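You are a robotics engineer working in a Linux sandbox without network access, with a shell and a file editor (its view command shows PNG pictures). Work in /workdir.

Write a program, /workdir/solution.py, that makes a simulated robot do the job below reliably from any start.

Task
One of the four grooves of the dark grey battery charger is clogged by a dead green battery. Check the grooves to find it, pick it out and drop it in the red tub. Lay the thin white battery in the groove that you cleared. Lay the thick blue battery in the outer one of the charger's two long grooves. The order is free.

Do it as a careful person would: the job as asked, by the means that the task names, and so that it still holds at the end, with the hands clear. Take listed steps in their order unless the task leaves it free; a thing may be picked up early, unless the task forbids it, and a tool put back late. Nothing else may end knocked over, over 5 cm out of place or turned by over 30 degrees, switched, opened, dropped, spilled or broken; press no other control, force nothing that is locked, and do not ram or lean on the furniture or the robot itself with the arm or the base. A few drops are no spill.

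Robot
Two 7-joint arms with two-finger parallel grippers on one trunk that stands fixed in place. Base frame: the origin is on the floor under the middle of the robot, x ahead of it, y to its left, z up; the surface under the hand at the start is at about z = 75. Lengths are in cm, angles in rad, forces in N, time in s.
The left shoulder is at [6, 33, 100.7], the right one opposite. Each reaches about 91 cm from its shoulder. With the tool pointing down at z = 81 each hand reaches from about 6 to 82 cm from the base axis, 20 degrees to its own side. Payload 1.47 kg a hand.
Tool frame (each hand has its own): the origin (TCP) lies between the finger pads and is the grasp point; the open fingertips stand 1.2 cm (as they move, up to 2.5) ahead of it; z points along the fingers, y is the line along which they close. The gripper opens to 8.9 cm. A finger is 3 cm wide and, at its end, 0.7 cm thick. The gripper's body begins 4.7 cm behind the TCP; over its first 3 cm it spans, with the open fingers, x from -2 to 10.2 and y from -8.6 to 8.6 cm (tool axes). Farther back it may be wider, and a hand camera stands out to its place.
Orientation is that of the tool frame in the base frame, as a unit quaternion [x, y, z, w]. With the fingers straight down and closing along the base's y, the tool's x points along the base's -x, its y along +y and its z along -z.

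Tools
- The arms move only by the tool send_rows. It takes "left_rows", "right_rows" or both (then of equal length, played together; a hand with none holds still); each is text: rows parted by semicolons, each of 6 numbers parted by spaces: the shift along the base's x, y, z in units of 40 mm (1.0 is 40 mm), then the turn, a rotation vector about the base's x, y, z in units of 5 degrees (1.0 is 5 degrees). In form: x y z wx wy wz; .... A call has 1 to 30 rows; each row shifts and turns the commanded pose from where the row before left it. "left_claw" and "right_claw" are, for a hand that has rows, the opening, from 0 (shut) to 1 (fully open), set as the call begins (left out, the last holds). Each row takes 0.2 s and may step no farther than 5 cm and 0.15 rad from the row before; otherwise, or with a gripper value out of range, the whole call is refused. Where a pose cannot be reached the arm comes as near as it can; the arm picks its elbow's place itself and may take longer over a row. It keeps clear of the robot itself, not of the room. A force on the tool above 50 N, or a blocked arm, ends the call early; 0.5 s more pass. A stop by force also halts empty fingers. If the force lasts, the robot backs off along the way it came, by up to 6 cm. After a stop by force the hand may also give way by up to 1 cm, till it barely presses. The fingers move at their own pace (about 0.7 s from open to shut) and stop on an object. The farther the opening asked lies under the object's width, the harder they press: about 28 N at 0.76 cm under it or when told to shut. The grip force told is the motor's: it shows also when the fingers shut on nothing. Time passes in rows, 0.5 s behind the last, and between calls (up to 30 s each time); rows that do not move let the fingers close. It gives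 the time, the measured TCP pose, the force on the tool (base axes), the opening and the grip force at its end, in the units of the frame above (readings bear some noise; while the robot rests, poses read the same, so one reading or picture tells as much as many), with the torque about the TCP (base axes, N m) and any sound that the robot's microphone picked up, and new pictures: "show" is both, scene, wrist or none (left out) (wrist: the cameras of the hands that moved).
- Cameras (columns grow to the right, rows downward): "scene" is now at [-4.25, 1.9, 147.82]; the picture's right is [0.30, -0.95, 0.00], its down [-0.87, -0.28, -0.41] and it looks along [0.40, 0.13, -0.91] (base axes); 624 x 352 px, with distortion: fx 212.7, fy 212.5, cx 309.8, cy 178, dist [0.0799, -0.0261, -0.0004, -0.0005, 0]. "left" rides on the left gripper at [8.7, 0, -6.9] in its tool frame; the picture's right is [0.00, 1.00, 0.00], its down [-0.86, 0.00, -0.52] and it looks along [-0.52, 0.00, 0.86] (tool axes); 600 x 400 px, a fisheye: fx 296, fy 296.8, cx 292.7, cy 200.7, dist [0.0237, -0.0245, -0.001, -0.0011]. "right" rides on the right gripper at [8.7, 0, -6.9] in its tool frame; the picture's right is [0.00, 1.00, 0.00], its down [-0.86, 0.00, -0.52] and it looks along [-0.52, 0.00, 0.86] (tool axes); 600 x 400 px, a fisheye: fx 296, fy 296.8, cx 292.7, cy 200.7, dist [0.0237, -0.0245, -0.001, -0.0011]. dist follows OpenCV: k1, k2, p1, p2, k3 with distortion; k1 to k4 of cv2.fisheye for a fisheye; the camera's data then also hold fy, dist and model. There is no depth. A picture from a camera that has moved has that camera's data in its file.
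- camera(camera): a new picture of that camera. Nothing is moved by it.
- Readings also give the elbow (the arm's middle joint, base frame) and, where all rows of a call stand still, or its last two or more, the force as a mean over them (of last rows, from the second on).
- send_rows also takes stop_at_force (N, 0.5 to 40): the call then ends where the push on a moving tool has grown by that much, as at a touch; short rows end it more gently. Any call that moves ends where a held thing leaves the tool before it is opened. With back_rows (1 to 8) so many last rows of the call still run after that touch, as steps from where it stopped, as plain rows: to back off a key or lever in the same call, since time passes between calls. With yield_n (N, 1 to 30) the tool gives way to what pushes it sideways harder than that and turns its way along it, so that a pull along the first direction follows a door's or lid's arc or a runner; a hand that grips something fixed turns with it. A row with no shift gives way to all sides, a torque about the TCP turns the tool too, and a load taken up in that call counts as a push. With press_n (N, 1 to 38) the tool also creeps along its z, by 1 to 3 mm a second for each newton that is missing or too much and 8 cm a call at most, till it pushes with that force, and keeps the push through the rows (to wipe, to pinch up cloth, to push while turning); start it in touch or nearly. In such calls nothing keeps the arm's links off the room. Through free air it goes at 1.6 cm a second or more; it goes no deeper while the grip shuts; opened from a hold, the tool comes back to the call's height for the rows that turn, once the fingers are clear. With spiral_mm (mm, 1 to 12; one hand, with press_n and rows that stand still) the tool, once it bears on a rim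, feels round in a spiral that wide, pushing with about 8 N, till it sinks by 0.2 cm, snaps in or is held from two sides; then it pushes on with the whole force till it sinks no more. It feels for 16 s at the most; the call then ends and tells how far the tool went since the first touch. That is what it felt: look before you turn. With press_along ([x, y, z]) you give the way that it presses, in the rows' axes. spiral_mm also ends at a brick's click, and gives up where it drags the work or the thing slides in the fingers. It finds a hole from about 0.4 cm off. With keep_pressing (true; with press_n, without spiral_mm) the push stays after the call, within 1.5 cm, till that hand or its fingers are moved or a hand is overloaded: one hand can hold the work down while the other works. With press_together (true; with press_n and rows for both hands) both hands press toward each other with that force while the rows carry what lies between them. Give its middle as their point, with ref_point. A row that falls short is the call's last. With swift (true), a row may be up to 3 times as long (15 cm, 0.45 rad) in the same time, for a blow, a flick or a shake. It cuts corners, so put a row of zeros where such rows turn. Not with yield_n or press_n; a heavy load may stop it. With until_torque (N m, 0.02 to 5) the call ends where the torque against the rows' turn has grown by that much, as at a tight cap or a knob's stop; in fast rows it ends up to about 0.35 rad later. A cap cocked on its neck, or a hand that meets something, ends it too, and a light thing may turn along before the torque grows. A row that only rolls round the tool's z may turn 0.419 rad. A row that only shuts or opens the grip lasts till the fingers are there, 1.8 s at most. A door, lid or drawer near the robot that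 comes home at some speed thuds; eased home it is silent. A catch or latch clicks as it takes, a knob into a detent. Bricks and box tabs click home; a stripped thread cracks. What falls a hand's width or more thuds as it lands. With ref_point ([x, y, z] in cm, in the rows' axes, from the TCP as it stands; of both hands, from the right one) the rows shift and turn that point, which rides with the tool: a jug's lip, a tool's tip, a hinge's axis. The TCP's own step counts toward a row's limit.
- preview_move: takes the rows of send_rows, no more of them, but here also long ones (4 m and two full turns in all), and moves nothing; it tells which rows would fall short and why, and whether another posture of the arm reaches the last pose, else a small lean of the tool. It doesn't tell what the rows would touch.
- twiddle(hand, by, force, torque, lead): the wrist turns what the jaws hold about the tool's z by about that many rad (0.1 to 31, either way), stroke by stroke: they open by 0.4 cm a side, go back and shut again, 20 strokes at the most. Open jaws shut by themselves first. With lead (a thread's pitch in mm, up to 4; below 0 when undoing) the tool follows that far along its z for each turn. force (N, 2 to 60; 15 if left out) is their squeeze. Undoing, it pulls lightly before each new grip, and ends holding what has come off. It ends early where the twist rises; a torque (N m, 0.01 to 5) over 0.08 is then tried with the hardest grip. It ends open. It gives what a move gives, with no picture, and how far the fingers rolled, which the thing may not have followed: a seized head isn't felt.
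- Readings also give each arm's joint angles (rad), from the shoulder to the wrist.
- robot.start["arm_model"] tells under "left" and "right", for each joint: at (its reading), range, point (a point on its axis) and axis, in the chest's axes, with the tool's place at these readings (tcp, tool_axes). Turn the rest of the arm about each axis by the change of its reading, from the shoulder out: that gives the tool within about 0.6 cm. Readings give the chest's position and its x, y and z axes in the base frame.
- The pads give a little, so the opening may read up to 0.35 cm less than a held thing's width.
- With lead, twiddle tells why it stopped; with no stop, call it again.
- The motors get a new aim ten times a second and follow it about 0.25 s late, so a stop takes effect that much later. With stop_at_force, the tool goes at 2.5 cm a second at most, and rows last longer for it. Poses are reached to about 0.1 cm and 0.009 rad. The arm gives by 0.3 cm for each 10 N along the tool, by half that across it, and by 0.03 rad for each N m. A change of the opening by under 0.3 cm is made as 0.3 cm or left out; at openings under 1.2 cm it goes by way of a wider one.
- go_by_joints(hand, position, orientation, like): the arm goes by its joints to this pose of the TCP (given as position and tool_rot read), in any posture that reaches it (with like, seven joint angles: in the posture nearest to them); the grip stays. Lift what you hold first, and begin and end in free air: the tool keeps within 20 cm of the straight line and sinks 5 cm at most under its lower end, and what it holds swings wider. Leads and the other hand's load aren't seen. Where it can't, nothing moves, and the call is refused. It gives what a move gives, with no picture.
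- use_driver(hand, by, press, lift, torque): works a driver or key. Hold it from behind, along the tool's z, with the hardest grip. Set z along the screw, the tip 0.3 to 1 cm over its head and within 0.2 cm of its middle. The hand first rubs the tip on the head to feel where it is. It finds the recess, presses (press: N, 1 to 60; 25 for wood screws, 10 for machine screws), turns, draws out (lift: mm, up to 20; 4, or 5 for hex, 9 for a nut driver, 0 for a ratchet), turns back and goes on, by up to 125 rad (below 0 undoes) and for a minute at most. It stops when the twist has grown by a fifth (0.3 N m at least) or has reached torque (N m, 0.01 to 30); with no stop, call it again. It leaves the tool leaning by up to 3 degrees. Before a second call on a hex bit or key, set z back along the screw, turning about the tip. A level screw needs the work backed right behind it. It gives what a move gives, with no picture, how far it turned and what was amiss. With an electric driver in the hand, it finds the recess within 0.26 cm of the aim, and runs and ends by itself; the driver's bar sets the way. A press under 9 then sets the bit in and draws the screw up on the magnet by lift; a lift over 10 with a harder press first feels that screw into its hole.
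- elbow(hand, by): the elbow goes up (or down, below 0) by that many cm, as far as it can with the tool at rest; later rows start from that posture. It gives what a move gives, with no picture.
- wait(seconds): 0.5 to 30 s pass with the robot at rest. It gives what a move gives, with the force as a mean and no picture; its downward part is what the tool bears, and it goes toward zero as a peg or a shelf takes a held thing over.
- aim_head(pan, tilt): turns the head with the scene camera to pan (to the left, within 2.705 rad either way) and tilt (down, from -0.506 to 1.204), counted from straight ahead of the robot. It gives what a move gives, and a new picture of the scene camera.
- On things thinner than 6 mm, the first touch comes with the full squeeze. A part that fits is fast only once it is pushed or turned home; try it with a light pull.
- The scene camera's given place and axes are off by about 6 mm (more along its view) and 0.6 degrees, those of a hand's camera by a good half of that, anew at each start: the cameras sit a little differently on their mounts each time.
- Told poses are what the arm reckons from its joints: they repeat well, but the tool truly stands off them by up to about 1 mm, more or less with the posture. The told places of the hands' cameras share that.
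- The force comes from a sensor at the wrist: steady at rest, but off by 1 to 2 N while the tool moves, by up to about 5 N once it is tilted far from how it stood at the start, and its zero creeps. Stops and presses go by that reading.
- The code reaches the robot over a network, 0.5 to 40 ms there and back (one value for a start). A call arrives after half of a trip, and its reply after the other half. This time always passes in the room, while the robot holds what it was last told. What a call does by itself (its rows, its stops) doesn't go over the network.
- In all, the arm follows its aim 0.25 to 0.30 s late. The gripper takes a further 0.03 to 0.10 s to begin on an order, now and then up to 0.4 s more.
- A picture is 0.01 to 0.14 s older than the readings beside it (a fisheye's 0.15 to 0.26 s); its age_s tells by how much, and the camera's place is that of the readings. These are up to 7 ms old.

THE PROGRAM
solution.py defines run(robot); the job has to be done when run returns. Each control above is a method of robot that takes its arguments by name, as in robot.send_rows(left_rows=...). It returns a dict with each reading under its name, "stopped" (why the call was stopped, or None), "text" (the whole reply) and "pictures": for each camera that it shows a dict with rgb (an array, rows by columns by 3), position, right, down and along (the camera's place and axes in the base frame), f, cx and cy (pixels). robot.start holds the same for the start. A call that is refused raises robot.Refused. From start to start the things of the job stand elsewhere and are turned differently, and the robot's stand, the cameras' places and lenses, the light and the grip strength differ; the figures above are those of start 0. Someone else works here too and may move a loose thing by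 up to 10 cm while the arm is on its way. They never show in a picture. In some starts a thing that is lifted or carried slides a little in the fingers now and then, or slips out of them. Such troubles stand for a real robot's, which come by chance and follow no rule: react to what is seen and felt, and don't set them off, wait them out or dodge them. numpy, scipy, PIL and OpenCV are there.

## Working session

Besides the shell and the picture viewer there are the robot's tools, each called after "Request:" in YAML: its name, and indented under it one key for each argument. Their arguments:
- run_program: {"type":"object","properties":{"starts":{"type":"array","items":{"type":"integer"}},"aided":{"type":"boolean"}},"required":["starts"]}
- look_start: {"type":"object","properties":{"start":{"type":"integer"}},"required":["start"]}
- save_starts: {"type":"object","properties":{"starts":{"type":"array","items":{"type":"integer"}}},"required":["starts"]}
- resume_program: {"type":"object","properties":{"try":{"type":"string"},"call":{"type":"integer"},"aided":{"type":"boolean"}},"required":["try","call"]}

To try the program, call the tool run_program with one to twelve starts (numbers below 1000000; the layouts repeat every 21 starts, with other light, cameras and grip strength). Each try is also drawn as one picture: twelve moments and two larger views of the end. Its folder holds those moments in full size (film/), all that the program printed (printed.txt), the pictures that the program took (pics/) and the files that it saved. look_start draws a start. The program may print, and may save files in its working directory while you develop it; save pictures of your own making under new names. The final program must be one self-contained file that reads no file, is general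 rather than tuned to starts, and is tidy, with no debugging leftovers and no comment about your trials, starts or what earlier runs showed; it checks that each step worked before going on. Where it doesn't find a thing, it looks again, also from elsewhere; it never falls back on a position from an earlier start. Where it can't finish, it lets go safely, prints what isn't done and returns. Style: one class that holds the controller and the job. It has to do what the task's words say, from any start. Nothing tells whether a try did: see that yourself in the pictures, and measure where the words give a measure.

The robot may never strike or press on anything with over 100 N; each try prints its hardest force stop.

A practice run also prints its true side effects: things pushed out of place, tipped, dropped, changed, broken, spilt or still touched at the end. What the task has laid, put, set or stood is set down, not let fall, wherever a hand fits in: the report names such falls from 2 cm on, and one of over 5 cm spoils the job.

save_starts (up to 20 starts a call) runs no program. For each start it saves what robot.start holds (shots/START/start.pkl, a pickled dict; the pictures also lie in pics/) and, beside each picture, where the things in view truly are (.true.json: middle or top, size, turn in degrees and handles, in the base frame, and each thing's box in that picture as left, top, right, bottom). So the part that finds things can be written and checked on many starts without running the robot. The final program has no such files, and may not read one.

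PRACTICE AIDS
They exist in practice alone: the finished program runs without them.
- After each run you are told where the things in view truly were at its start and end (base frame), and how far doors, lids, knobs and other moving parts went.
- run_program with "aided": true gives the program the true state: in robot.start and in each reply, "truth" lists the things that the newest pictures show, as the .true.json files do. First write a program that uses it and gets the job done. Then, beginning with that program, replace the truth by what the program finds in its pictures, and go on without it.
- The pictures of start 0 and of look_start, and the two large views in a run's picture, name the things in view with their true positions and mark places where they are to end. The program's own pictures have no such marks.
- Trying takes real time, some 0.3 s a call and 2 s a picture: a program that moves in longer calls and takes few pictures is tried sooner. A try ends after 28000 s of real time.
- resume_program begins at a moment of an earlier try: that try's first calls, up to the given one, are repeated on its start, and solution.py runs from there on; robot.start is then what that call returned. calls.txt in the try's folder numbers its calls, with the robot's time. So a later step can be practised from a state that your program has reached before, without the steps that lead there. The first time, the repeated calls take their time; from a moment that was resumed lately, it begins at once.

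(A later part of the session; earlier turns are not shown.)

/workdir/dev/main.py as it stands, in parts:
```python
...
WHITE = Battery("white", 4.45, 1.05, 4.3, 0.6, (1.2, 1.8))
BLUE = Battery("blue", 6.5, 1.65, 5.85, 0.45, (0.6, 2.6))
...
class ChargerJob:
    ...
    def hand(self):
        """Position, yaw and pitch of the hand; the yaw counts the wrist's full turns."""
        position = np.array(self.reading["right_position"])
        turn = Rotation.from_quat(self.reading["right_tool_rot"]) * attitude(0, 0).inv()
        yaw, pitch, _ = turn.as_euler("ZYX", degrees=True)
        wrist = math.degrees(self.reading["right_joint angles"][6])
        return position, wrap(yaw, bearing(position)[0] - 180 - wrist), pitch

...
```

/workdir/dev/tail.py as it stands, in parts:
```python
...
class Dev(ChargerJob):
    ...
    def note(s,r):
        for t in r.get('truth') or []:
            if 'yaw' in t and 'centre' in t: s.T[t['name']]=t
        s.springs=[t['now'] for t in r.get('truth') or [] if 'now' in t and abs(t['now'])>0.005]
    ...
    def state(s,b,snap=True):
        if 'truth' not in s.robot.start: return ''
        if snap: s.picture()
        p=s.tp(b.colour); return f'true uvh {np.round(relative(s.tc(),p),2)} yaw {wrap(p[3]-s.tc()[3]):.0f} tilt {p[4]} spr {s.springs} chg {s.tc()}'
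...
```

Request:
run_program:
  starts: [3003,3004,3005,3006,3007,3008,3009,3010,3011,3012,3013]

```text
start 3003: the program ran to its end; ended at 304 s after 148 calls; force stops 0; side effects: none; picture: runs/037_start3003/film.png
truly, at the start (base frame, cm): alkaline AAA battery middle [60.0, -12.0, 78.1], turned 2.0 degrees; tub for used batteries top [26.8, 35.6, 75.2], turned 158.0 degrees; rechargeable AAA battery middle [39.5, -19.1, 75.5], turned 112.0 degrees; charger's right small bay top [59.9, -11.7, 76.8], turned -93.0 degrees; lithium battery middle [32.0, 2.1, 75.8], turned -119.0 degrees; charger's left big bay top [59.5, -0.2, 76.8], turned -93.0 degrees; battery charger middle [57.0, -5.8, 76.7], turned -93.0 degrees; tray for rechargeables middle [60.0, -25.0, 75.7], turned -94.0 degrees; battery tester middle [56.0, 8.8, 76.7], turned -86.0 degrees; tub for used batteries middle [26.8, 35.6, 78.5], turned 158.0 degrees; tray for lithium batteries middle [70.5, -24.0, 75.9], turned -87.0 degrees
truly, at the end (base frame, cm): alkaline AAA battery middle [26.8, 35.7, 75.7], turned -106.0 degrees; tub for used batteries top [26.8, 35.6, 75.2], turned 158.0 degrees; rechargeable AAA battery middle [60.1, -11.7, 77.3], turned -3.0 degrees; charger's right small bay top [60.0, -11.7, 76.8], turned -93.0 degrees; lithium battery middle [59.6, -0.2, 77.6], turned -3.0 degrees; charger's left big bay top [59.5, -0.2, 76.8], turned -93.0 degrees; battery spring middle [58.0, -8.1, 77.4], slid to -0.0 (shut 0.0, open 0.3); battery spring middle [56.1, -4.1, 77.7], slid to -0.0 (shut 0.0, open 0.3); tray for rechargeables middle [60.0, -25.0, 75.7], turned -94.0 degrees; battery charger middle [57.0, -5.8, 76.7], turned -93.0 degrees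; battery spring middle [56.2, -0.1, 77.7], slid to 0.19 (shut 0.0, open 0.3); tray for lithium batteries middle [70.5, -24.0, 75.9], turned -87.0 degrees; battery spring middle [57.2, 6.8, 77.4], slid to -0.0 (shut 0.0, open 0.3); battery spring middle [54.9, 10.6, 77.7], slid to -0.0 (shut 0.0, open 0.3); battery tester middle [56.0, 8.8, 76.7], turned -86.0 degrees; plus key middle [32.7, 84.9, 76.9], slid to -0.0 (shut 0.0, open 0.1)
truly, parts that move: plus key slides from 0 (shut) to 1 (open) mm: -0 at the start, -0 to -0 on the way, -0 at the end; minus key slides from 0 (shut) to 1 (open) mm: -0 at the start, -0 to -0 on the way, -0 at the end; battery spring slides from 0 (shut) to 3 (open) mm: -0 at the start, -0 to 1.9 on the way, -0 at the end; battery cover slides from 0 (shut) to 54 (open) mm: 0 at the start, 0 to 0 on the way, 0 at the end

start 3004: the program ran to its end; ended at 292 s after 143 calls; force stops 0; side effects: none; picture: runs/037_start3004/film.png
truly, at the start (base frame, cm): alkaline AAA battery middle [60.0, -17.0, 78.1], turned 2.0 degrees; tub for used batteries top [34.6, 11.3, 75.2], turned 176.0 degrees; rechargeable AAA battery middle [39.9, -17.4, 75.5], turned 85.0 degrees; charger's right small bay top [59.9, -16.7, 76.8], turned -93.0 degrees; lithium battery middle [41.5, -6.5, 75.8], turned -26.0 degrees; charger's left big bay top [59.5, -5.2, 76.8], turned -93.0 degrees; tub for used batteries middle [34.6, 11.3, 78.5], turned 176.0 degrees; battery charger middle [57.0, -10.8, 76.7], turned -93.0 degrees; tray for rechargeables middle [60.0, -30.0, 75.7], turned -94.0 degrees; battery tester middle [56.0, 3.8, 76.7], turned -86.0 degrees; tray for lithium batteries middle [70.5, -29.0, 75.9],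 turned -87.0 degrees
truly, at the end (base frame, cm): alkaline AAA battery middle [34.3, 11.2, 75.7], turned -122.0 degrees; tub for used batteries top [34.6, 11.3, 75.2], turned 176.0 degrees; rechargeable AAA battery middle [60.1, -16.5, 77.3], turned -3.0 degrees; charger's right small bay top [60.0, -16.7, 76.8], turned -93.0 degrees; lithium battery middle [59.6, -5.1, 77.6], turned -3.0 degrees; charger's left big bay top [59.5, -5.2, 76.8], turned -93.0 degrees; battery spring middle [58.0, -13.0, 77.4], slid to -0.0 (shut 0.0, open 0.3); battery spring middle [56.1, -9.0, 77.7], slid to -0.0 (shut 0.0, open 0.3); battery charger middle [57.0, -10.8, 76.7], turned -93.0 degrees; battery spring middle [56.1, -5.0, 77.7], slid to 0.19 (shut 0.0, open 0.3); tray for rechargeables middle [60.0, -30.0, 75.7], turned -94.0 degrees; battery spring middle [57.2, 1.8, 77.4], slid to -0.0 (shut 0.0, open 0.3); battery spring middle [54.9, 5.6, 77.7], slid to -0.0 (shut 0.0, open 0.3); battery tester middle [56.0, 3.8, 76.7], turned -86.0 degrees; tray for lithium batteries middle [70.5, -29.0, 75.9], turned -87.0 degrees; minus key middle [31.1, 80.8, 76.9], slid to -0.0 (shut 0.0, open 0.1)
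truly, parts that move: minus key slides from 0 (shut) to 1 (open) mm: -0 at the start, -0 to -0 on the way, -0 at the end; plus key slides from 0 (shut) to 1 (open) mm: -0 at the start, -0 to -0 on the way, -0 at the end; fan key slides from 0 (shut) to 1 (open) mm: -0 at the start, -0 to -0 on the way, -0 at the end; mode key slides from 0 (shut) to 1 (open) mm: -0 at the start, -0 to -0 on the way, -0 at the end; power key slides from 0 (shut) to 1 (open) mm: -0 at the start, -0 to -0 on the way, -0 at the end; battery spring slides from 0 (shut) to 3 (open) mm: -0 at the start, -0 to 2.1 on the way, -0 at the end

start 3005: the program ran to its end; ended at 297 s after 147 calls; force stops 0; side effects: none; picture: runs/037_start3005/film.png
truly, at the start (base frame, cm): alkaline AAA battery middle [60.0, -12.0, 78.1], turned 2.0 degrees; tub for used batteries top [38.9, 14.8, 75.2], turned 122.0 degrees; rechargeable AAA battery middle [32.1, -11.8, 75.5], turned 20.0 degrees; charger's right small bay top [59.9, -11.7, 76.8], turned -93.0 degrees; lithium battery middle [40.1, -2.7, 75.8], turned -141.0 degrees; charger's left big bay top [59.5, -0.2, 76.8], turned -93.0 degrees; tub for used batteries middle [38.9, 14.8, 78.5], turned 122.0 degrees; battery tester middle [56.0, 8.8, 76.7], turned -86.0 degrees; battery charger middle [57.0, -5.8, 76.7], turned -93.0 degrees; eraser middle [71.0, 9.5, 75.6], turned -65.0 degrees
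truly, at the end (base frame, cm): alkaline AAA battery middle [39.0, 14.9, 75.7], turned -125.0 degrees; tub for used batteries top [38.9, 14.8, 75.2], turned 122.0 degrees; rechargeable AAA battery middle [60.1, -11.6, 77.3], turned -3.0 degrees; charger's right small bay top [60.0, -11.7, 76.8], turned -93.0 degrees; lithium battery middle [59.7, -0.1, 77.6], turned -3.0 degrees; charger's left big bay top [59.6, -0.2, 76.8], turned -93.0 degrees; battery spring middle [57.7, -11.6, 77.4], slid to 0.19 (shut 0.0, open 0.3); battery spring middle [58.0, -8.1, 77.4], slid to -0.0 (shut 0.0, open 0.3); tray for rechargeables middle [60.0, -25.0, 75.7], turned -94.0 degrees; battery spring middle [56.2, -4.1, 77.7], slid to -0.0 (shut 0.0, open 0.3); battery charger middle [57.1, -5.8, 76.7], turned -93.0 degrees; battery spring middle [56.2, -0.1, 77.7], slid to 0.19 (shut 0.0, open 0.3); tray for lithium batteries middle [70.5, -24.0, 75.9], turned -87.0 degrees; battery spring middle [57.2, 6.8, 77.4], slid to -0.0 (shut 0.0, open 0.3); battery spring middle [54.9, 10.6, 77.7], slid to -0.0 (shut 0.0, open 0.3); battery tester middle [56.0, 8.8, 76.7], turned -86.0 degrees
truly, parts that move: battery spring slides from 0 (shut) to 3 (open) mm: -0 at the start, -0 to 1.9 on the way, -0 at the end

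start 3006: the program ran to its end; ended at 299 s after 149 calls; force stops 0; side effects: none; picture: runs/037_start3006/film.png
truly, at the start (base frame, cm): alkaline AAA battery middle [60.0, -12.0, 78.1], turned 2.0 degrees; tub for used batteries top [35.7, 27.6, 75.2], turned -18.0 degrees; rechargeable AAA battery middle [33.4, -15.6, 75.5], turned 58.0 degrees; charger's right small bay top [59.9, -11.7, 76.8], turned -93.0 degrees; lithium battery middle [37.7, 3.8, 75.8], turned -87.0 degrees; charger's left big bay top [59.5, -0.2, 76.8], turned -93.0 degrees; tub for used batteries middle [35.7, 27.6, 78.5], turned -18.0 degrees; tray for rechargeables middle [60.0, -25.0, 75.7], turned -94.0 degrees; battery charger middle [57.0, -5.8, 76.7], turned -93.0 degrees; battery tester middle [56.0, 8.8, 76.7], turned -86.0 degrees; tray for lithium batteries middle [70.5, -24.0, 75.9], turned -87.0 degrees
truly, at the end (base frame, cm): alkaline AAA battery middle [35.5, 27.2, 75.7], turned -118.0 degrees; tub for used batteries top [35.7, 27.6, 75.2], turned -18.0 degrees; rechargeable AAA battery middle [60.0, -11.6, 77.3], turned -3.0 degrees; charger's right small bay top [60.0, -11.7, 76.8], turned -93.0 degrees; lithium battery middle [59.6, -0.2, 77.6], turned -3.0 degrees; charger's left big bay top [59.5, -0.2, 76.8], turned -93.0 degrees; battery spring middle [58.0, -8.1, 77.4], slid to -0.0 (shut 0.0, open 0.3); battery spring middle [56.1, -4.1, 77.7], slid to -0.0 (shut 0.0, open 0.3); tray for rechargeables middle [60.0, -25.0, 75.7], turned -94.0 degrees; battery charger middle [57.0, -5.8, 76.7], turned -93.0 degrees; battery spring middle [56.1, -0.1, 77.7], slid to 0.19 (shut 0.0, open 0.3); tray for lithium batteries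 middle [70.5, -24.0, 75.9], turned -87.0 degrees; battery spring middle [57.2, 6.8, 77.4], slid to -0.0 (shut 0.0, open 0.3); battery spring middle [54.9, 10.6, 77.7], slid to -0.0 (shut 0.0, open 0.3); battery tester middle [56.0, 8.8, 76.7], turned -86.0 degrees; plus key middle [32.7, 84.9, 76.9], slid to -0.0 (shut 0.0, open 0.1)
truly, parts that move: plus key slides from 0 (shut) to 1 (open) mm: -0 at the start, -0 to -0 on the way, -0 at the end; minus key slides from 0 (shut) to 1 (open) mm: -0 at the start, -0 to -0 on the way, -0 at the end; battery spring slides from 0 (shut) to 3 (open) mm: -0 at the start, -0 to 2 on the way, -0 at the end

start 3007: the program ran to its end; ended at 325 s after 151 calls; force stops 0; side effects: none; picture: runs/037_start3007/film.png
truly, at the start (base frame, cm): alkaline AAA battery middle [60.0, -22.0, 78.1], turned 2.0 degrees; tub for used batteries top [27.7, -7.8, 75.2], turned 39.0 degrees; rechargeable AAA battery middle [49.7, -30.6, 75.5], turned 74.0 degrees; charger's right small bay top [59.9, -21.7, 76.8], turned -93.0 degrees; lithium battery middle [46.4, -10.6, 75.8], turned -98.0 degrees; charger's left big bay top [59.5, -10.2, 76.8], turned -93.0 degrees; tub for used batteries middle [27.7, -7.8, 78.5], turned 39.0 degrees; battery spring middle [54.9, 0.6, 77.7], slid to -0.0 (shut 0.0, open 0.3); battery tester middle [56.0, -1.2, 76.7], turned -86.0 degrees; tray for rechargeables middle [60.0, -35.0, 75.7], turned -94.0 degrees; battery charger middle [57.0, -15.8, 76.7], turned -93.0 degrees; tray for lithium batteries middle [70.5, -34.0, 75.9], turned -87.0 degrees
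truly, at the end (base frame, cm): alkaline AAA battery middle [28.0, -7.9, 75.7], turned -129.0 degrees; tub for used batteries top [27.7, -7.8, 75.2], turned 39.0 degrees; rechargeable AAA battery middle [60.0, -21.6, 77.3], turned -3.0 degrees; charger's right small bay top [59.9, -21.7, 76.8], turned -93.0 degrees; lithium battery middle [59.6, -10.1, 77.6], turned -3.0 degrees; charger's left big bay top [59.5, -10.2, 76.8], turned -93.0 degrees; battery spring middle [56.1, -14.1, 77.7], slid to -0.0 (shut 0.0, open 0.3); battery spring middle [58.0, -18.1, 77.4], slid to -0.0 (shut 0.0, open 0.3); battery spring middle [56.1, -10.1, 77.7], slid to 0.19 (shut 0.0, open 0.3); battery charger middle [57.0, -15.8, 76.7], turned -93.0 degrees; tub for used batteries middle [27.7, -7.8, 78.5], turned 39.0 degrees; battery spring middle [57.2, -3.2, 77.4], slid to -0.0 (shut 0.0, open 0.3); battery spring middle [54.9, 0.6, 77.7], slid to -0.0 (shut 0.0, open 0.3); battery tester middle [56.0, -1.2, 76.7], turned -86.0 degrees; tray for rechargeables middle [60.0, -35.0, 75.7], turned -94.0 degrees; plus key middle [32.7, 74.9, 76.9], slid to -0.0 (shut 0.0, open 0.1)
truly, parts that move: battery spring slides from 0 (shut) to 3 (open) mm: -0 at the start, -0 to 2 on the way, -0 at the end; plus key slides from 0 (shut) to 1 (open) mm: -0 at the start, -0 to -0 on the way, -0 at the end; minus key slides from 0 (shut) to 1 (open) mm: -0 at the start, -0 to -0 on the way, -0 at the end; timer key slides from 0 (shut) to 1 (open) mm: -0 at the start, -0 to -0 on the way, -0 at the end; clean key slides from 0 (shut) to 1 (open) mm: -0 at the start, -0 to -0 on the way, -0 at the end; lock key slides from 0 (shut) to 1 (open) mm: -0 at the start, -0 to -0 on the way, -0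 at the end

start 3008: the program ran to its end; ended at 412 s after 205 calls; force stops 0; side effects: none; picture: runs/037_start3008/film.png
truly, at the start (base frame, cm): alkaline AAA battery middle [65.0, -22.0, 78.1], turned 2.0 degrees; tub for used batteries top [30.6, 2.7, 75.2], turned -133.0 degrees; rechargeable AAA battery middle [43.1, -24.8, 75.5], turned 25.0 degrees; charger's right small bay top [64.9, -21.7, 76.8], turned -93.0 degrees; lithium battery middle [41.5, -14.1, 75.8], turned -165.0 degrees; charger's left big bay top [64.5, -10.2, 76.8], turned -93.0 degrees; tub for used batteries middle [30.6, 2.7, 78.5], turned -133.0 degrees; battery tester middle [61.0, -1.2, 76.7], turned -86.0 degrees; battery charger middle [62.0, -15.8, 76.7], turned -93.0 degrees; tray for rechargeables middle [65.0, -35.0, 75.7], turned -94.0 degrees
truly, at the end (base frame, cm): alkaline AAA battery middle [30.5, 2.6, 75.7], turned -125.0 degrees; tub for used batteries top [30.6, 2.7, 75.2], turned -133.0 degrees; rechargeable AAA battery middle [65.5, -21.7, 77.3], turned -1.0 degrees; charger's right small bay top [65.4, -21.7, 76.8], turned -91.0 degrees; lithium battery middle [64.7, -10.1, 77.6], turned -1.0 degrees; charger's left big bay top [64.6, -10.2, 76.8], turned -91.0 degrees; battery spring middle [61.3, -14.2, 77.7], slid to -0.0 (shut 0.0, open 0.3); battery spring middle [63.3, -18.1, 77.4], slid to -0.0 (shut 0.0, open 0.3); battery spring middle [61.2, -10.2, 77.7], slid to 0.19 (shut 0.0, open 0.3); battery charger middle [62.3, -15.9, 76.7], turned -91.0 degrees; battery spring middle [62.2, -3.2, 77.4], slid to -0.0 (shut 0.0, open 0.3); battery spring middle [59.9, 0.6, 77.7], slid to -0.0 (shut 0.0, open 0.3);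 battery tester middle [61.0, -1.2, 76.7], turned -86.0 degrees; tub for used batteries middle [30.6, 2.7, 78.5], turned -133.0 degrees; tray for rechargeables middle [65.0, -35.0, 75.7], turned -94.0 degrees; minus key middle [36.1, 75.8, 76.9], slid to -0.0 (shut 0.0, open 0.1)
truly, parts that move: minus key slides from 0 (shut) to 1 (open) mm: -0 at the start, -0 to -0 on the way, -0 at the end; plus key slides from 0 (shut) to 1 (open) mm: -0 at the start, -0 to -0 on the way, -0 at the end; mode key slides from 0 (shut) to 1 (open) mm: -0 at the start, -0 to -0 on the way, -0 at the end; fan key slides from 0 (shut) to 1 (open) mm: -0 at the start, -0 to -0 on the way, -0 at the end; power key slides from 0 (shut) to 1 (open) mm: -0 at the start, -0 to -0 on the way, -0 at the end; battery spring slides from 0 (shut) to 3 (open) mm: -0 at the start, -0 to 2 on the way, -0 at the end; battery cover slides from 0 (shut) to 54 (open) mm: 0 at the start, 0 to 0 on the way, 0 at the end
White battery: it did not sink into the groove.

start 3009: the program ran to its end; ended at 294 s after 146 calls; force stops 0; side effects: none; picture: runs/037_start3009/film.png
truly, at the start (base frame, cm): alkaline AAA battery middle [60.0, -12.0, 78.1], turned 2.0 degrees; tub for used batteries top [27.8, 32.4, 75.2], turned -163.0 degrees; rechargeable AAA battery middle [31.7, -12.9, 75.5], turned 157.0 degrees; charger's right small bay top [59.9, -11.7, 76.8], turned -93.0 degrees; lithium battery middle [40.9, -3.0, 75.8], turned -24.0 degrees; charger's left big bay top [59.5, -0.2, 76.8], turned -93.0 degrees; battery spring middle [54.9, 10.6, 77.7], slid to -0.0 (shut 0.0, open 0.3); battery tester middle [56.0, 8.8, 76.7], turned -86.0 degrees; battery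 spring middle [56.3, -0.1, 77.7], slid to -0.0 (shut 0.0, open 0.3); battery spring middle [56.1, -4.1, 77.7], slid to -0.0 (shut 0.0, open 0.3); tray for rechargeables middle [60.0, -25.0, 75.7], turned -94.0 degrees; tub for used batteries middle [27.8, 32.4, 78.5], turned -163.0 degrees; battery charger middle [57.0, -5.8, 76.7], turned -93.0 degrees; eraser middle [71.0, 9.5, 75.6], turned -65.0 degrees; tray for lithium batteries middle [70.5, -24.0, 75.9], turned -87.0 degrees
truly, at the end (base frame, cm): alkaline AAA battery middle [28.5, 32.2, 75.7], turned -114.0 degrees; tub for used batteries top [27.8, 32.4, 75.2], turned -163.0 degrees; rechargeable AAA battery middle [60.0, -11.6, 77.3], turned -3.0 degrees; charger's right small bay top [59.9, -11.7, 76.8], turned -93.0 degrees; lithium battery middle [59.6, -0.1, 77.6], turned -3.0 degrees; charger's left big bay top [59.5, -0.2, 76.8], turned -93.0 degrees; battery spring middle [57.6, -11.6, 77.4], slid to 0.19 (shut 0.0, open 0.3); battery spring middle [58.0, -8.1, 77.4], slid to -0.0 (shut 0.0, open 0.3); battery spring middle [56.1, -4.1, 77.7], slid to -0.0 (shut 0.0, open 0.3); tray for rechargeables middle [60.0, -25.0, 75.7], turned -94.0 degrees; battery charger middle [57.0, -5.8, 76.7], turned -93.0 degrees; battery spring middle [56.1, -0.1, 77.7], slid to 0.19 (shut 0.0, open 0.3); tray for lithium batteries middle [70.5, -24.0, 75.9], turned -87.0 degrees; battery spring middle [57.2, 6.8, 77.4], slid to -0.0 (shut 0.0, open 0.3); battery spring middle [54.9, 10.6, 77.7], slid to -0.0 (shut 0.0, open 0.3); battery tester middle [56.0, 8.8, 76.7], turned -86.0 degrees
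truly, parts that move: battery spring slides from 0 (shut) to 3 (open) mm: -0 at the start, -0 to 2 on the way, -0 at the end; battery cover slides from 0 (shut) to 54 (open) mm: 0 at the start, 0 to 0 on the way, 0 at the end

start 3010: the program ran to its end; ended at 473 s after 227 calls; force stops 0; side effects: none; picture: runs/037_start3010/film.png
truly, at the start (base frame, cm): alkaline AAA battery middle [60.0, -12.0, 78.1], turned 2.0 degrees; tub for used batteries top [33.2, 26.1, 75.2], turned 159.0 degrees; rechargeable AAA battery middle [28.3, -11.5, 75.5], turned -43.0 degrees; charger's right small bay top [59.9, -11.7, 76.8], turned -93.0 degrees; lithium battery middle [35.9, 11.2, 75.8], turned -142.0 degrees; charger's left big bay top [59.5, -0.2, 76.8], turned -93.0 degrees; tub for used batteries middle [33.2, 26.1, 78.5], turned 159.0 degrees; battery tester middle [56.0, 8.8, 76.7], turned -86.0 degrees; battery charger middle [57.0, -5.8, 76.7], turned -93.0 degrees; tray for rechargeables middle [60.0, -25.0, 75.7], turned -94.0 degrees; eraser middle [71.0, 9.5, 75.6], turned -65.0 degrees
truly, at the end (base frame, cm): alkaline AAA battery middle [33.2, 26.2, 75.7], turned -115.0 degrees; tub for used batteries top [33.2, 26.1, 75.2], turned 159.0 degrees; rechargeable AAA battery middle [57.9, -13.1, 77.3], turned -2.0 degrees; charger's right small bay top [57.8, -13.2, 76.8], turned -92.0 degrees; lithium battery middle [57.2, -1.6, 77.6], turned -2.0 degrees; charger's left big bay top [57.1, -1.7, 76.8], turned -92.0 degrees; battery spring middle [55.7, -9.6, 77.4], slid to -0.0 (shut 0.0, open 0.3); battery spring middle [53.8, -5.6, 77.7], slid to -0.0 (shut 0.0, open 0.3); battery charger middle [54.7, -7.4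, 76.7], turned -92.0 degrees; tray for rechargeables middle [60.0, -25.0, 75.7], turned -94.0 degrees; battery spring middle [53.7, -1.6, 77.7], slid to 0.19 (shut 0.0, open 0.3); tray for lithium batteries middle [70.5, -24.0, 75.9], turned -87.0 degrees; battery spring middle [57.2, 6.8, 77.4], slid to -0.0 (shut 0.0, open 0.3); battery spring middle [54.9, 10.6, 77.7], slid to -0.0 (shut 0.0, open 0.3); battery tester middle [56.0, 8.8, 76.7], turned -86.0 degrees; battery cover middle [31.8, 85.0, 75.1], slid to 0.0 (shut 0.0, open 5.4)
truly, parts that move: battery cover slides from 0 (shut) to 54 (open) mm: 0 at the start, 0 to 0 on the way, 0 at the end; battery spring slides from 0 (shut) to 3 (open) mm: -0 at the start, -0 to 2 on the way, -0 at the end
Blue battery: the fingers did not close on it.

start 3011: the program ran to its end; ended at 305 s after 150 calls; force stops 0; side effects: none; picture: runs/037_start3011/film.png
truly, at the start (base frame, cm): alkaline AAA battery middle [60.0, -17.0, 78.1], turned 2.0 degrees; tub for used batteries top [38.7, 7.3, 75.2], turned 82.0 degrees; rechargeable AAA battery middle [33.1, -15.3, 75.5], turned -103.0 degrees; charger's right small bay top [59.9, -16.7, 76.8], turned -93.0 degrees; lithium battery middle [28.9, -9.0, 75.8], turned -90.0 degrees; charger's left big bay top [59.5, -5.2, 76.8], turned -93.0 degrees; tub for used batteries middle [38.7, 7.3, 78.5], turned 82.0 degrees; battery spring middle [54.9, 5.6, 77.7], slid to -0.0 (shut 0.0, open 0.3); tray for rechargeables middle [60.0, -30.0, 75.7], turned -94.0 degrees; battery tester middle [56.0, 3.8, 76.7], turned -86.0 degrees; battery spring middle [56.3, -5.1, 77.7], slid to -0.0 (shut 0.0, open 0.3); tray for lithium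 batteries middle [70.5, -29.0, 75.9], turned -87.0 degrees; battery spring middle [56.1, -9.1, 77.7], slid to -0.0 (shut 0.0, open 0.3); battery charger middle [57.0, -10.8, 76.7], turned -93.0 degrees
truly, at the end (base frame, cm): alkaline AAA battery middle [38.7, 7.2, 75.7], turned -128.0 degrees; tub for used batteries top [38.7, 7.3, 75.2], turned 82.0 degrees; rechargeable AAA battery middle [60.1, -16.6, 77.3], turned -3.0 degrees; charger's right small bay top [60.0, -16.7, 76.8], turned -93.0 degrees; lithium battery middle [59.6, -5.1, 77.6], turned -3.0 degrees; charger's left big bay top [59.5, -5.2, 76.8], turned -93.0 degrees; battery spring middle [58.0, -13.1, 77.4], slid to -0.0 (shut 0.0, open 0.3); battery spring middle [56.1, -9.1, 77.7], slid to -0.0 (shut 0.0, open 0.3); battery charger middle [57.0, -10.8, 76.7], turned -93.0 degrees; battery spring middle [56.2, -5.1, 77.7], slid to 0.19 (shut 0.0, open 0.3); tray for rechargeables middle [60.0, -30.0, 75.7], turned -94.0 degrees; battery spring middle [57.2, 1.8, 77.4], slid to -0.0 (shut 0.0, open 0.3); battery spring middle [54.9, 5.6, 77.7], slid to -0.0 (shut 0.0, open 0.3); tub for used batteries middle [38.7, 7.3, 78.5], turned 82.0 degrees; battery tester middle [56.0, 3.8, 76.7], turned -86.0 degrees; tray for lithium batteries middle [70.5, -29.0, 75.9], turned -87.0 degrees
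truly, parts that move: battery spring slides from 0 (shut) to 3 (open) mm: -0 at the start, -0 to 1.9 on the way, -0 at the end; battery cover slides from 0 (shut) to 54 (open) mm: 0 at the start, 0 to 0 on the way, 0 at the end

start 3012: the program ran to its end; ended at 306 s after 154 calls; force stops 0; side effects: none; picture: runs/037_start3012/film.png
truly, at the start (base frame, cm): alkaline AAA battery middle [60.0, -22.0, 78.1], turned 2.0 degrees; tub for used batteries top [45.6, 24.7, 75.2], turned -42.0 degrees; rechargeable AAA battery middle [29.7, -25.7, 75.5], turned -111.0 degrees; charger's right small bay top [59.9, -21.7, 76.8], turned -93.0 degrees; lithium battery middle [34.2, -6.9, 75.8], turned -76.0 degrees; charger's left big bay top [59.5, -10.2, 76.8], turned -93.0 degrees; tub for used batteries middle [45.6, 24.7, 78.5], turned -42.0 degrees; battery tester middle [56.0, -1.2, 76.7], turned -86.0 degrees; battery charger middle [57.0, -15.8, 76.7], turned -93.0 degrees; tray for rechargeables middle [60.0, -35.0, 75.7], turned -94.0 degrees
truly, at the end (base frame, cm): alkaline AAA battery middle [46.0, 24.3, 75.7], turned -126.0 degrees; tub for used batteries top [45.6, 24.7, 75.2], turned -42.0 degrees; rechargeable AAA battery middle [60.0, -21.6, 77.3], turned -3.0 degrees; charger's right small bay top [60.0, -21.7, 76.8], turned -93.0 degrees; lithium battery middle [59.6, -10.1, 77.6], turned -3.0 degrees; charger's left big bay top [59.5, -10.2, 76.8], turned -93.0 degrees; battery spring middle [56.1, -14.1, 77.7], slid to -0.0 (shut 0.0, open 0.3); battery spring middle [56.1, -10.1, 77.7], slid to 0.19 (shut 0.0, open 0.3); battery charger middle [57.0, -15.8, 76.7], turned -93.0 degrees; battery spring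 middle [57.2, -3.2, 77.4], slid to -0.0 (shut 0.0, open 0.3); battery spring middle [54.9, 0.6, 77.7], slid to -0.0 (shut 0.0, open 0.3); battery tester middle [56.0, -1.2, 76.7], turned -86.0 degrees; tray for rechargeables middle [60.0, -35.0, 75.7], turned -94.0 degrees; minus key middle [31.1, 75.8, 76.9], slid to -0.0 (shut 0.0, open 0.1); plus key middle [32.7, 74.9, 76.9], slid to -0.0 (shut 0.0, open 0.1); mode key middle [32.9, 79.5, 76.9], slid to -0.0 (shut 0.0, open 0.1)
truly, parts that move: minus key slides from 0 (shut) to 1 (open) mm: -0 at the start, -0 to -0 on the way, -0 at the end; plus key slides from 0 (shut) to 1 (open) mm: -0 at the start, -0 to -0 on the way, -0 at the end; mode key slides from 0 (shut) to 1 (open) mm: -0 at the start, -0 to -0 on the way, -0 at the end; fan key slides from 0 (shut) to 1 (open) mm: -0 at the start, -0 to -0 on the way, -0 at the end; power key slides from 0 (shut) to 1 (open) mm: -0 at the start, -0 to -0 on the way, -0 at the end; battery spring slides from 0 (shut) to 3 (open) mm: -0 at the start, -0 to 2.1 on the way, -0 at the end; timer key slides from 0 (shut) to 1 (open) mm: -0 at the start, -0 to -0 on the way, -0 at the end; clean key slides from 0 (shut) to 1 (open) mm: -0 at the start, -0 to -0 on the way, -0 at the end

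start 3013: the program ran to its end; ended at 300 s after 146 calls; force stops 0; side effects: none; picture: runs/037_start3013/film.png
truly, at the start (base frame, cm): alkaline AAA battery middle [65.0, -17.0, 78.1], turned 2.0 degrees; tub for used batteries top [32.6, 11.1, 75.2], turned 8.0 degrees; rechargeable AAA battery middle [52.5, -16.7, 75.5], turned -104.0 degrees; charger's right small bay top [64.9, -16.7, 76.8], turned -93.0 degrees; lithium battery middle [40.3, -7.0, 75.8], turned 72.0 degrees; charger's left big bay top [64.5, -5.2, 76.8], turned -93.0 degrees; tub for used batteries middle [32.6, 11.1, 78.5], turned 8.0 degrees; battery tester middle [61.0, 3.8, 76.7], turned -86.0 degrees; battery charger middle [62.0, -10.8, 76.7], turned -93.0 degrees; eraser middle [76.0, 4.5, 75.6], turned -65.0 degrees; tray for rechargeables middle [65.0, -30.0, 75.7], turned -94.0 degrees
truly, at the end (base frame, cm): alkaline AAA battery middle [32.7, 11.0, 75.7], turned -121.0 degrees; tub for used batteries top [32.6, 11.1, 75.2], turned 8.0 degrees; rechargeable AAA battery middle [65.0, -16.6, 77.3], turned -3.0 degrees; charger's right small bay top [64.9, -16.7, 76.8], turned -93.0 degrees; lithium battery middle [64.6, -5.2, 77.6], turned -3.0 degrees; charger's left big bay top [64.5, -5.2, 76.8], turned -93.0 degrees; battery spring middle [61.1, -9.1, 77.7], slid to -0.0 (shut 0.0, open 0.3); battery spring middle [63.0, -13.1, 77.4], slid to -0.0 (shut 0.0, open 0.3); battery charger middle [62.0, -10.8, 76.7], turned -93.0 degrees; battery spring middle [61.1, -5.1, 77.7], slid to 0.19 (shut 0.0, open 0.3); tray for rechargeables middle [65.0, -30.0, 75.7], turned -94.0 degrees; battery spring middle [62.2, 1.8, 77.4], slid to -0.0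 (shut 0.0, open 0.3); battery spring middle [59.9, 5.6, 77.7], slid to -0.0 (shut 0.0, open 0.3); battery tester middle [61.0, 3.8, 76.7], turned -86.0 degrees; tub for used batteries middle [32.6, 11.1, 78.5], turned 8.0 degrees; tray for lithium batteries middle [75.5, -29.0, 75.9], turned -87.0 degrees
truly, parts that move: battery spring slides from 0 (shut) to 3 (open) mm: -0 at the start, -0 to 2 on the way, -0 at the end
```

```bash
cd /workdir && awk '{printf "%s %s %s|", $1,$2,($4=="send_rows"?"":$4)}' runs/037_start3010/calls.txt; echo; ls runs/037_start3010/pics/*_right.png | xargs -n1 basename | tr '\n' ' '; python3 - <<'EOF'
from PIL import Image, ImageDraw
import glob
fs=sorted(glob.glob('/workdir/runs/037_start3010/pics/*_right.png'))[-24:]
W,H=330,220
m=Image.new('RGB',(W*6,H*4))
for i,f in enumerate(fs):
    im=Image.open(f).resize((W,H)).point(lambda v:min(255,int(255*(v/255)**0.7))); ImageDraw.Draw(im).text((4,4),f.split('/')[-1][:3],fill=(255,255,0))
    m.paste(im,((i%6)*W,(i//6)*H))
m.save('/tmp/m3010.png')
EOF
```

```text
1 4.6 |2 6.7 go_by_joints|3 8.9 |4 10.7 |5 10.7 camera|6 15.4 |7 15.4 camera|8 17.2 |9 17.3 camera|10 20.9 |11 20.9 camera|12 24.5 |13 24.5 camera|14 26.3 |15 26.3 camera|16 30.8 |17 33.2 |18 37.3 |19 40.2 |20 42.6 |21 42.6 camera|22 45.7 |23 45.7 camera|24 47.8 |25 47.8 camera|26 51.8 |27 51.9 camera|28 57.5 |29 59.3 |30 59.4 camera|31 62.4 |32 66.8 |33 68.5 |34 70.1 |35 71.3 |36 73.7 |37 77.8 |38 79.6 |39 81.8 |40 81.8 camera|41 83.5 |42 87.4 |43 89.2 |44 91.8 |45 93.4 |46 93.4 camera|47 94.9 |48 94.9 camera|49 98.3 |50 98.3 camera|51 101.5 |52 101.5 camera|53 106.3 |54 106.4 camera|55 108.5 |56 111.2 |57 111.3 camera|58 113.8 |59 118.0 |60 120.0 |61 122.0 |62 125.0 |63 127.3 |64 127.4 camera|65 129.7 |66 132.9 |67 135.1 |68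 136.2 |69 138.0 |70 139.6 |71 141.4 |72 142.6 |73 146.2 |74 147.8 |75 149.4 |76 151.0 |77 152.6 |78 154.2 |79 155.7 |80 157.3 |81 158.9 |82 160.5 |83 163.1 |84 164.7 |85 165.9 |86 170.2 |87 172.7 go_by_joints|88 176.2 |89 176.3 camera|90 178.2 |91 178.3 camera|92 180.3 |93 185.5 |94 186.7 |95 191.2 |96 192.7 |97 194.3 |98 195.5 |99 197.1 |100 203.1 |101 203.1 camera|102 206.3 |103 206.3 camera|104 210.4 |105 210.5 camera|106 212.8 |107 215.4 |108 215.4 camera|109 218.0 |110 222.4 |111 224.1 |112 226.1 |113 230.9 |114 233.3 |115 233.3 camera|116 234.9 |117 236.1 |118 239.1 |119 240.7 |120 242.3 |121 243.9 |122 245.5 |123 247.1 |124 248.6 |125 251.2 |126 252.8 |127 254.0 |128 258.4 |129 260.4 go_by_joints|130 264.0 |131 264.1 camera|132 266.2 |133 266.3 camera|134 268.3 |135 273.3 |136 274.5 |137 277.3 |138 278.9 |139 280.2 |140 281.4 |141 283.0 |142 288.0 |143 288.0 camera|144 293.3 |145 295.1 |146 295.1 camera|147 298.0 |148 302.4 |149 304.4 |150 305.9 |151 309.1 |152 311.5 |153 316.2 |154 318.0 |155 323.4 |156 325.9 go_by_joints|157 329.5 |158 329.5 camera|159 333.0 |160 333.1 camera|161 336.9 |162 339.5 |163 339.5 camera|164 341.9 |165 346.2 |166 348.0 |167 349.8 |168 351.8 |169 354.2 |170 354.2 camera|171 355.9 |172 357.1 |173 360.1 |174 361.6 |175 363.2 |176 364.8 |177 366.4 |178 367.9 |179 369.5 |180 371.1 |181 372.7 |182 374.3 |183 375.9 |184 377.4 |185 379.0 |186 381.2 |187 382.8 |188 384.0 |189 388.4 |190 390.4 go_by_joints|191 394.0 |192 394.1 camera|193 396.2 |194 396.2 camera|195 398.5 |196 403.4 |197 404.6 |198 407.7 |199 409.3 |200 410.7 |201 411.9 |202 413.4 |203 418.4 |204 418.4 camera|205 423.7 |206 425.4 |207 425.5 camera|208 427.6 |209 432.0 |210 434.0 |211 436.2 |212 441.0 |213 442.2 |214 444.2 go_by_joints|215 447.8 |216 447.8 camera|217 449.9 |218 449.9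 camera|219 451.9 |220 456.9 |221 458.1 |222 462.4 |223 463.9 |224 465.3 |225 466.5 |226 470.9 |227 472.8 go_by_joints|
000_right.png 006_right.png 009_right.png 011_right.png 014_right.png 016_right.png 019_right.png 027_right.png 030_right.png 032_right.png 035_right.png 039_right.png 052_right.png 060_right.png 062_right.png 064_right.png 067_right.png 069_right.png 073_right.png 082_right.png 113_right.png 115_right.png 127_right.png 129_right.png 132_right.png 135_right.png 143_right.png 162_right.png 164_right.png 175_right.png 179_right.png 193_right.png 195_right.png 198_right.png 206_right.png 230_right.png 232_right.png 243_right.png 246_right.png 256_right.png 258_right.png 
```

View /tmp/m3010.png

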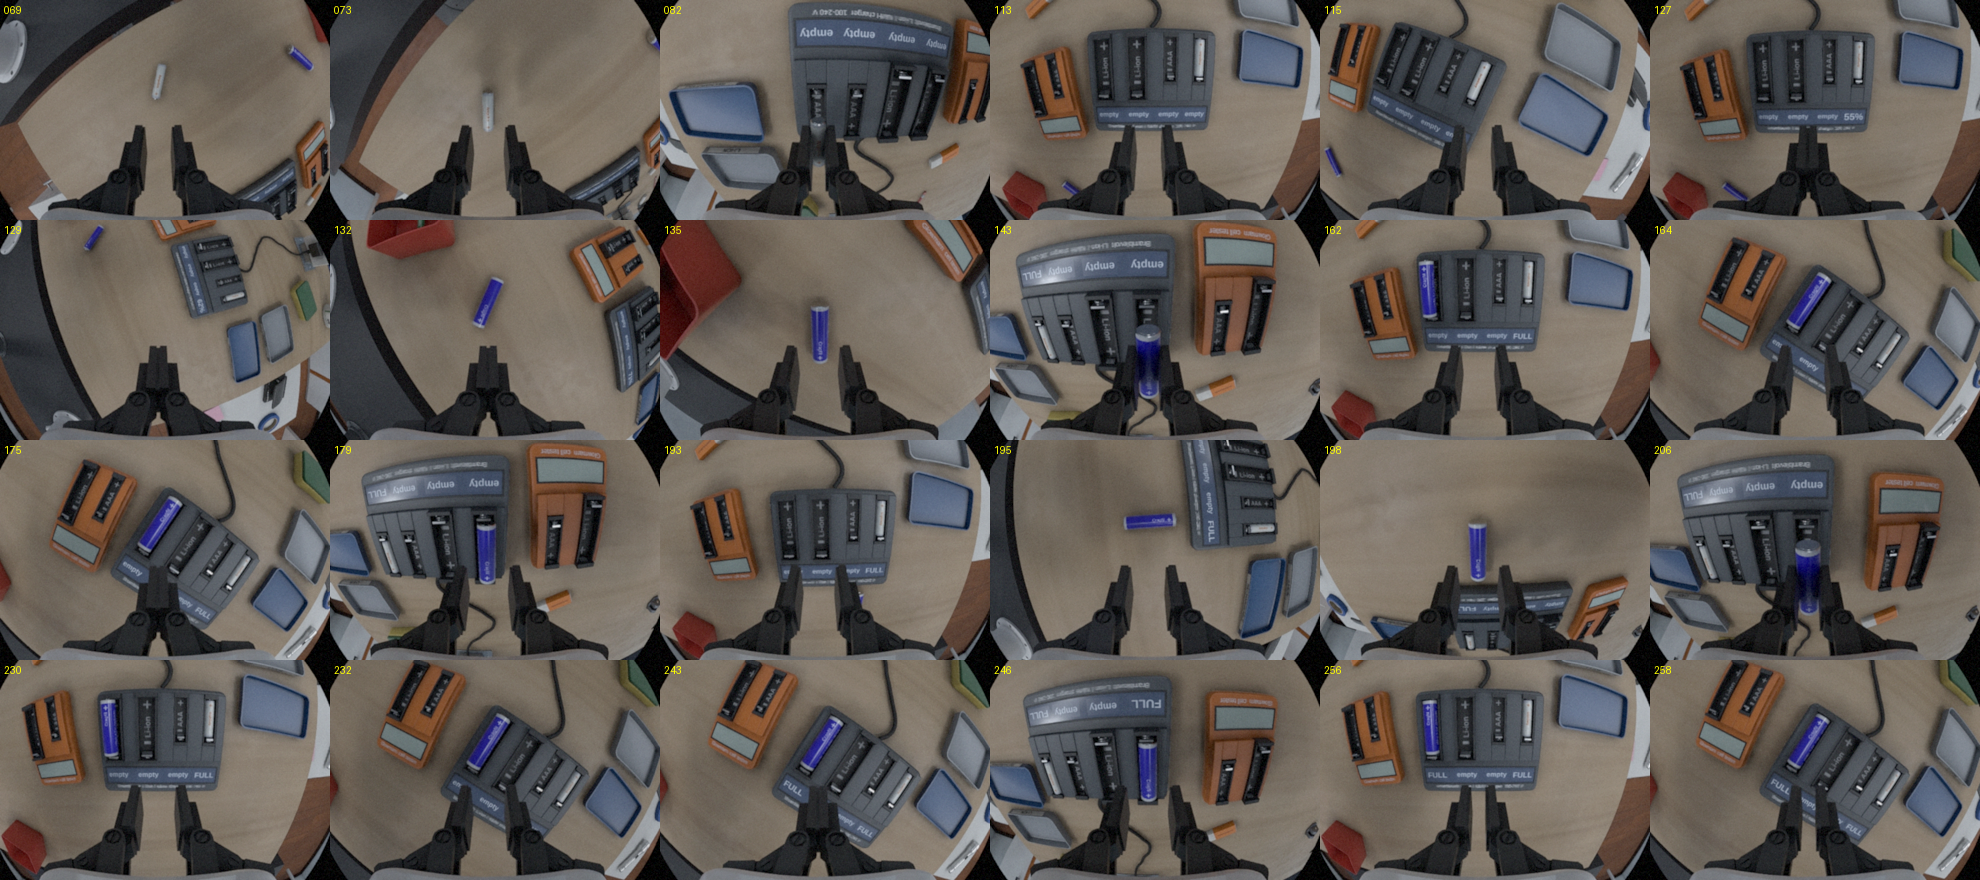

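```bash
cd /workdir && cat > dev/exp13.py <<'EOF'

def run(robot):
    d = Dev(robot)
    r = robot.camera(camera='right'); d.note(r); d.reading = dict(robot.start)
    print(np.hstack(d.hand()).round(2), d.reading['right_grip_width'], d.reading['right_ft_force'], d.reading['right_joint angles'])
    print(d.state(BLUE, False)); print(d.state(WHITE, False))
    print(d.T['lithium battery'])
EOF
cat dev/main.py dev/tail.py dev/exp13.py > solution.py
```

```text
(no output)
```

Request:
resume_program:
  try: "037_start3010"
  call: 125
  aided: true

```text
start 3010: the program ran to its end; ended at 251 s after 1 calls; force stops 0; side effects: charger is still touched; picture: runs/038_start3010/film.png
truly, at the start (base frame, cm): alkaline AAA battery middle [60.0, -12.0, 78.1], turned 2.0 degrees; tub for used batteries top [33.2, 26.1, 75.2], turned 159.0 degrees; rechargeable AAA battery middle [28.3, -11.5, 75.5], turned -43.0 degrees; charger's right small bay top [59.9, -11.7, 76.8], turned -93.0 degrees; lithium battery middle [35.9, 11.2, 75.8], turned -142.0 degrees; charger's left big bay top [59.5, -0.2, 76.8], turned -93.0 degrees; tub for used batteries middle [33.2, 26.1, 78.5], turned 159.0 degrees; battery tester middle [56.0, 8.8, 76.7], turned -86.0 degrees; battery charger middle [57.0, -5.8, 76.7], turned -93.0 degrees; tray for rechargeables middle [60.0, -25.0, 75.7], turned -94.0 degrees; eraser middle [71.0, 9.5, 75.6], turned -65.0 degrees
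truly, at the end (base frame, cm): alkaline AAA battery middle [33.2, 26.2, 75.7], turned -115.0 degrees; tub for used batteries top [33.2, 26.1, 75.2], turned 159.0 degrees; rechargeable AAA battery middle [60.1, -11.5, 77.3], turned -3.0 degrees; charger's right small bay top [60.0, -11.7, 76.8], turned -93.0 degrees; lithium battery middle [59.6, 0.1, 78.5], turned -3.0 degrees; charger's left big bay top [59.5, -0.2, 76.8], turned -93.0 degrees; battery spring middle [56.2, -0.1, 77.7], slid to 0.17 (shut 0.0, open 0.3); battery spring middle [56.1, -4.1, 77.7], slid to -0.0 (shut 0.0, open 0.3); battery charger middle [57.0, -5.8, 76.7], turned -93.0 degrees; battery spring middle [57.2, 6.8, 77.4], slid to -0.0 (shut 0.0, open 0.3); battery spring middle [58.0, -8.1, 77.4], slid to -0.0 (shut 0.0, open 0.3); battery tester middle [56.0, 8.8, 76.7], turned -86.0 degrees; battery spring middle [54.9, 10.6, 77.7], slid to -0.0 (shut 0.0, open 0.3); battery spring middle [57.6, -11.5, 77.4], slid to 0.18 (shut 0.0, open 0.3); eraser middle [71.0, 9.5, 75.6], turned -65.0 degrees; battery charger cord middle [76.4, -3.9, 75.8]
truly, parts that move: battery cover slides from 0 (shut) to 54 (open) mm: 0 at the start, 0 to 0 on the way, 0 at the end; battery spring slides from 0 (shut) to 3 (open) mm: 1.7 at the start, -0 to 1.8 on the way, 1.8 at the end
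[59.43  0.15 80.61 -2.64 -0.91] 2.47 [0.1, 0.8, 0.8] [0.072, 0.824, 0.656, 1.492, -0.565, 1.005, -2.218]
true uvh [2.29 6.03 3.5 ] yaw 0 tilt 1.0 spr [0.17, 0.18] chg [57.  -5.8 75.  -3. ]
true uvh [ 3.39 -5.53  2.3 ] yaw 0 tilt 0.0 spr [0.17, 0.18] chg [57.  -5.8 75.  -3. ]
{'name': 'lithium battery', 'centre': [59.6, 0.1, 78.5], 'size': [6.5, 1.6, 1.6], 'yaw': -3.0, 'tilt': 1, 'foot_top_z': [77.6, 79.3]}
```

Request:
resume_program:
  try: "037_start3010"
  call: 138
  aided: true

```text
start 3010: the program ran to its end; ended at 279 s after 1 calls; force stops 0; side effects: cell is still touched; picture: runs/039_start3010/film.png
truly, at the start (base frame, cm): alkaline AAA battery middle [60.0, -12.0, 78.1], turned 2.0 degrees; tub for used batteries top [33.2, 26.1, 75.2], turned 159.0 degrees; rechargeable AAA battery middle [28.3, -11.5, 75.5], turned -43.0 degrees; charger's right small bay top [59.9, -11.7, 76.8], turned -93.0 degrees; lithium battery middle [35.9, 11.2, 75.8], turned -142.0 degrees; charger's left big bay top [59.5, -0.2, 76.8], turned -93.0 degrees; tub for used batteries middle [33.2, 26.1, 78.5], turned 159.0 degrees; battery tester middle [56.0, 8.8, 76.7], turned -86.0 degrees; battery charger middle [57.0, -5.8, 76.7], turned -93.0 degrees; tray for rechargeables middle [60.0, -25.0, 75.7], turned -94.0 degrees; eraser middle [71.0, 9.5, 75.6], turned -65.0 degrees
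truly, at the end (base frame, cm): alkaline AAA battery middle [33.2, 26.2, 75.7], turned -115.0 degrees; tub for used batteries top [33.2, 26.1, 75.2], turned 159.0 degrees; rechargeable AAA battery middle [60.1, -11.5, 77.3], turned -3.0 degrees; charger's right small bay top [60.0, -11.7, 76.8], turned -93.0 degrees; lithium battery middle [59.6, 0.0, 78.4], turned -3.0 degrees; charger's left big bay top [59.5, -0.2, 76.8], turned -93.0 degrees; battery spring middle [56.2, 0.0, 77.7], slid to 0.18 (shut 0.0, open 0.3); battery spring middle [56.1, -4.1, 77.7], slid to -0.0 (shut 0.0, open 0.3); battery charger middle [57.0, -5.8, 76.7], turned -93.0 degrees; battery spring middle [57.2, 6.8, 77.4], slid to -0.0 (shut 0.0, open 0.3); battery spring middle [58.0, -8.1, 77.4], slid to -0.0 (shut 0.0, open 0.3); battery tester middle [56.0, 8.8, 76.7], turned -86.0 degrees; battery spring middle [54.9, 10.6, 77.7], slid to -0.0 (shut 0.0, open 0.3); battery spring middle [57.6, -11.5, 77.4], slid to 0.18 (shut 0.0, open 0.3); eraser middle [71.0, 9.5, 75.6], turned -65.0 degrees; battery charger cord middle [76.4, -3.9, 75.8]
truly, parts that move: battery spring slides from 0 (shut) to 3 (open) mm: 1.7 at the start, -0 to 1.8 on the way, 1.8 at the end
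[ 5.968e+01  3.000e-02  8.174e+01 -2.750e+00 -0.000e+00] 0.0 [-4.4, -2.5, 10.3] [0.003, 0.873, 0.78, 1.445, -0.651, 1.094, -2.187]
true uvh [2.29 5.93 3.4 ] yaw 0 tilt 0.0 spr [0.18, 0.18] chg [57.  -5.8 75.  -3. ]
true uvh [ 3.39 -5.53  2.3 ] yaw 0 tilt 0.0 spr [0.18, 0.18] chg [57.  -5.8 75.  -3. ]
{'name': 'lithium battery', 'centre': [59.6, 0.0, 78.4], 'size': [6.5, 1.6, 1.6], 'yaw': -3.0, 'tilt': 0, 'foot_top_z': [77.5, 79.2]}
```

Request:
resume_program:
  try: "037_start3010"
  call: 150
  aided: true

```text
start 3010: the program ran to its end; ended at 306 s after 1 calls; force stops 0; side effects: charger was pushed out of place; cell is still touched; picture: runs/040_start3010/film.png
truly, at the start (base frame, cm): alkaline AAA battery middle [60.0, -12.0, 78.1], turned 2.0 degrees; tub for used batteries top [33.2, 26.1, 75.2], turned 159.0 degrees; rechargeable AAA battery middle [28.3, -11.5, 75.5], turned -43.0 degrees; charger's right small bay top [59.9, -11.7, 76.8], turned -93.0 degrees; lithium battery middle [35.9, 11.2, 75.8], turned -142.0 degrees; charger's left big bay top [59.5, -0.2, 76.8], turned -93.0 degrees; tub for used batteries middle [33.2, 26.1, 78.5], turned 159.0 degrees; battery tester middle [56.0, 8.8, 76.7], turned -86.0 degrees; battery charger middle [57.0, -5.8, 76.7], turned -93.0 degrees; tray for rechargeables middle [60.0, -25.0, 75.7], turned -94.0 degrees; eraser middle [71.0, 9.5, 75.6], turned -65.0 degrees
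truly, at the end (base frame, cm): alkaline AAA battery middle [33.2, 26.2, 75.7], turned -115.0 degrees; tub for used batteries top [33.2, 26.1, 75.2], turned 159.0 degrees; rechargeable AAA battery middle [60.2, -11.1, 77.6], turned -2.0 degrees; charger's right small bay top [60.1, -11.1, 77.1], turned -93.0 degrees; lithium battery middle [59.7, 0.2, 80.9], turned -3.0 degrees; charger's left big bay top [59.6, 0.2, 79.2], turned -93.0 degrees; battery spring middle [56.2, 0.2, 80.1], slid to 0.18 (shut 0.0, open 0.3); battery spring middle [56.2, -3.8, 79.3], slid to -0.0 (shut 0.0, open 0.3); battery charger middle [57.1, -5.3, 78.1], turned -93.0 degrees; battery spring middle [57.2, 6.8, 77.4], slid to -0.0 (shut 0.0, open 0.3); battery spring middle [58.1, -7.6, 78.3], slid to -0.0 (shut 0.0, open 0.3); battery tester middle [56.0, 8.8, 76.7], turned -86.0 degrees; battery spring middle [57.7, -11.1, 77.6], slid to 0.18 (shut 0.0, open 0.3); battery spring middle [54.9, 10.6, 77.7], slid to -0.0 (shut 0.0, open 0.3); eraser middle [71.0, 9.5, 75.6], turned -65.0 degrees; battery charger cord middle [76.5, -3.5, 76.5]
truly, parts that move: battery spring slides from 0 (shut) to 3 (open) mm: 1.8 at the start, -0 to 1.8 on the way, -0 at the end
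[59.65  0.19 83.21 -3.09 -0.34] 1.6 [-0.8, 0.6, -1.4] [0.009, 0.843, 0.777, 1.443, -0.627, 1.107, -2.19]
true uvh [2.31 5.63 5.9 ] yaw 0 tilt 2.0 spr [0.18, 0.18] chg [57.1 -5.3 75.  -3. ]
true uvh [ 3.4  -5.63  2.6 ] yaw 1 tilt 11.0 spr [0.18, 0.18] chg [57.1 -5.3 75.  -3. ]
{'name': 'lithium battery', 'centre': [59.7, 0.2, 80.9], 'size': [6.5, 1.6, 1.6], 'yaw': -3.0, 'tilt': 2, 'foot_top_z': [80.1, 81.8]}
```

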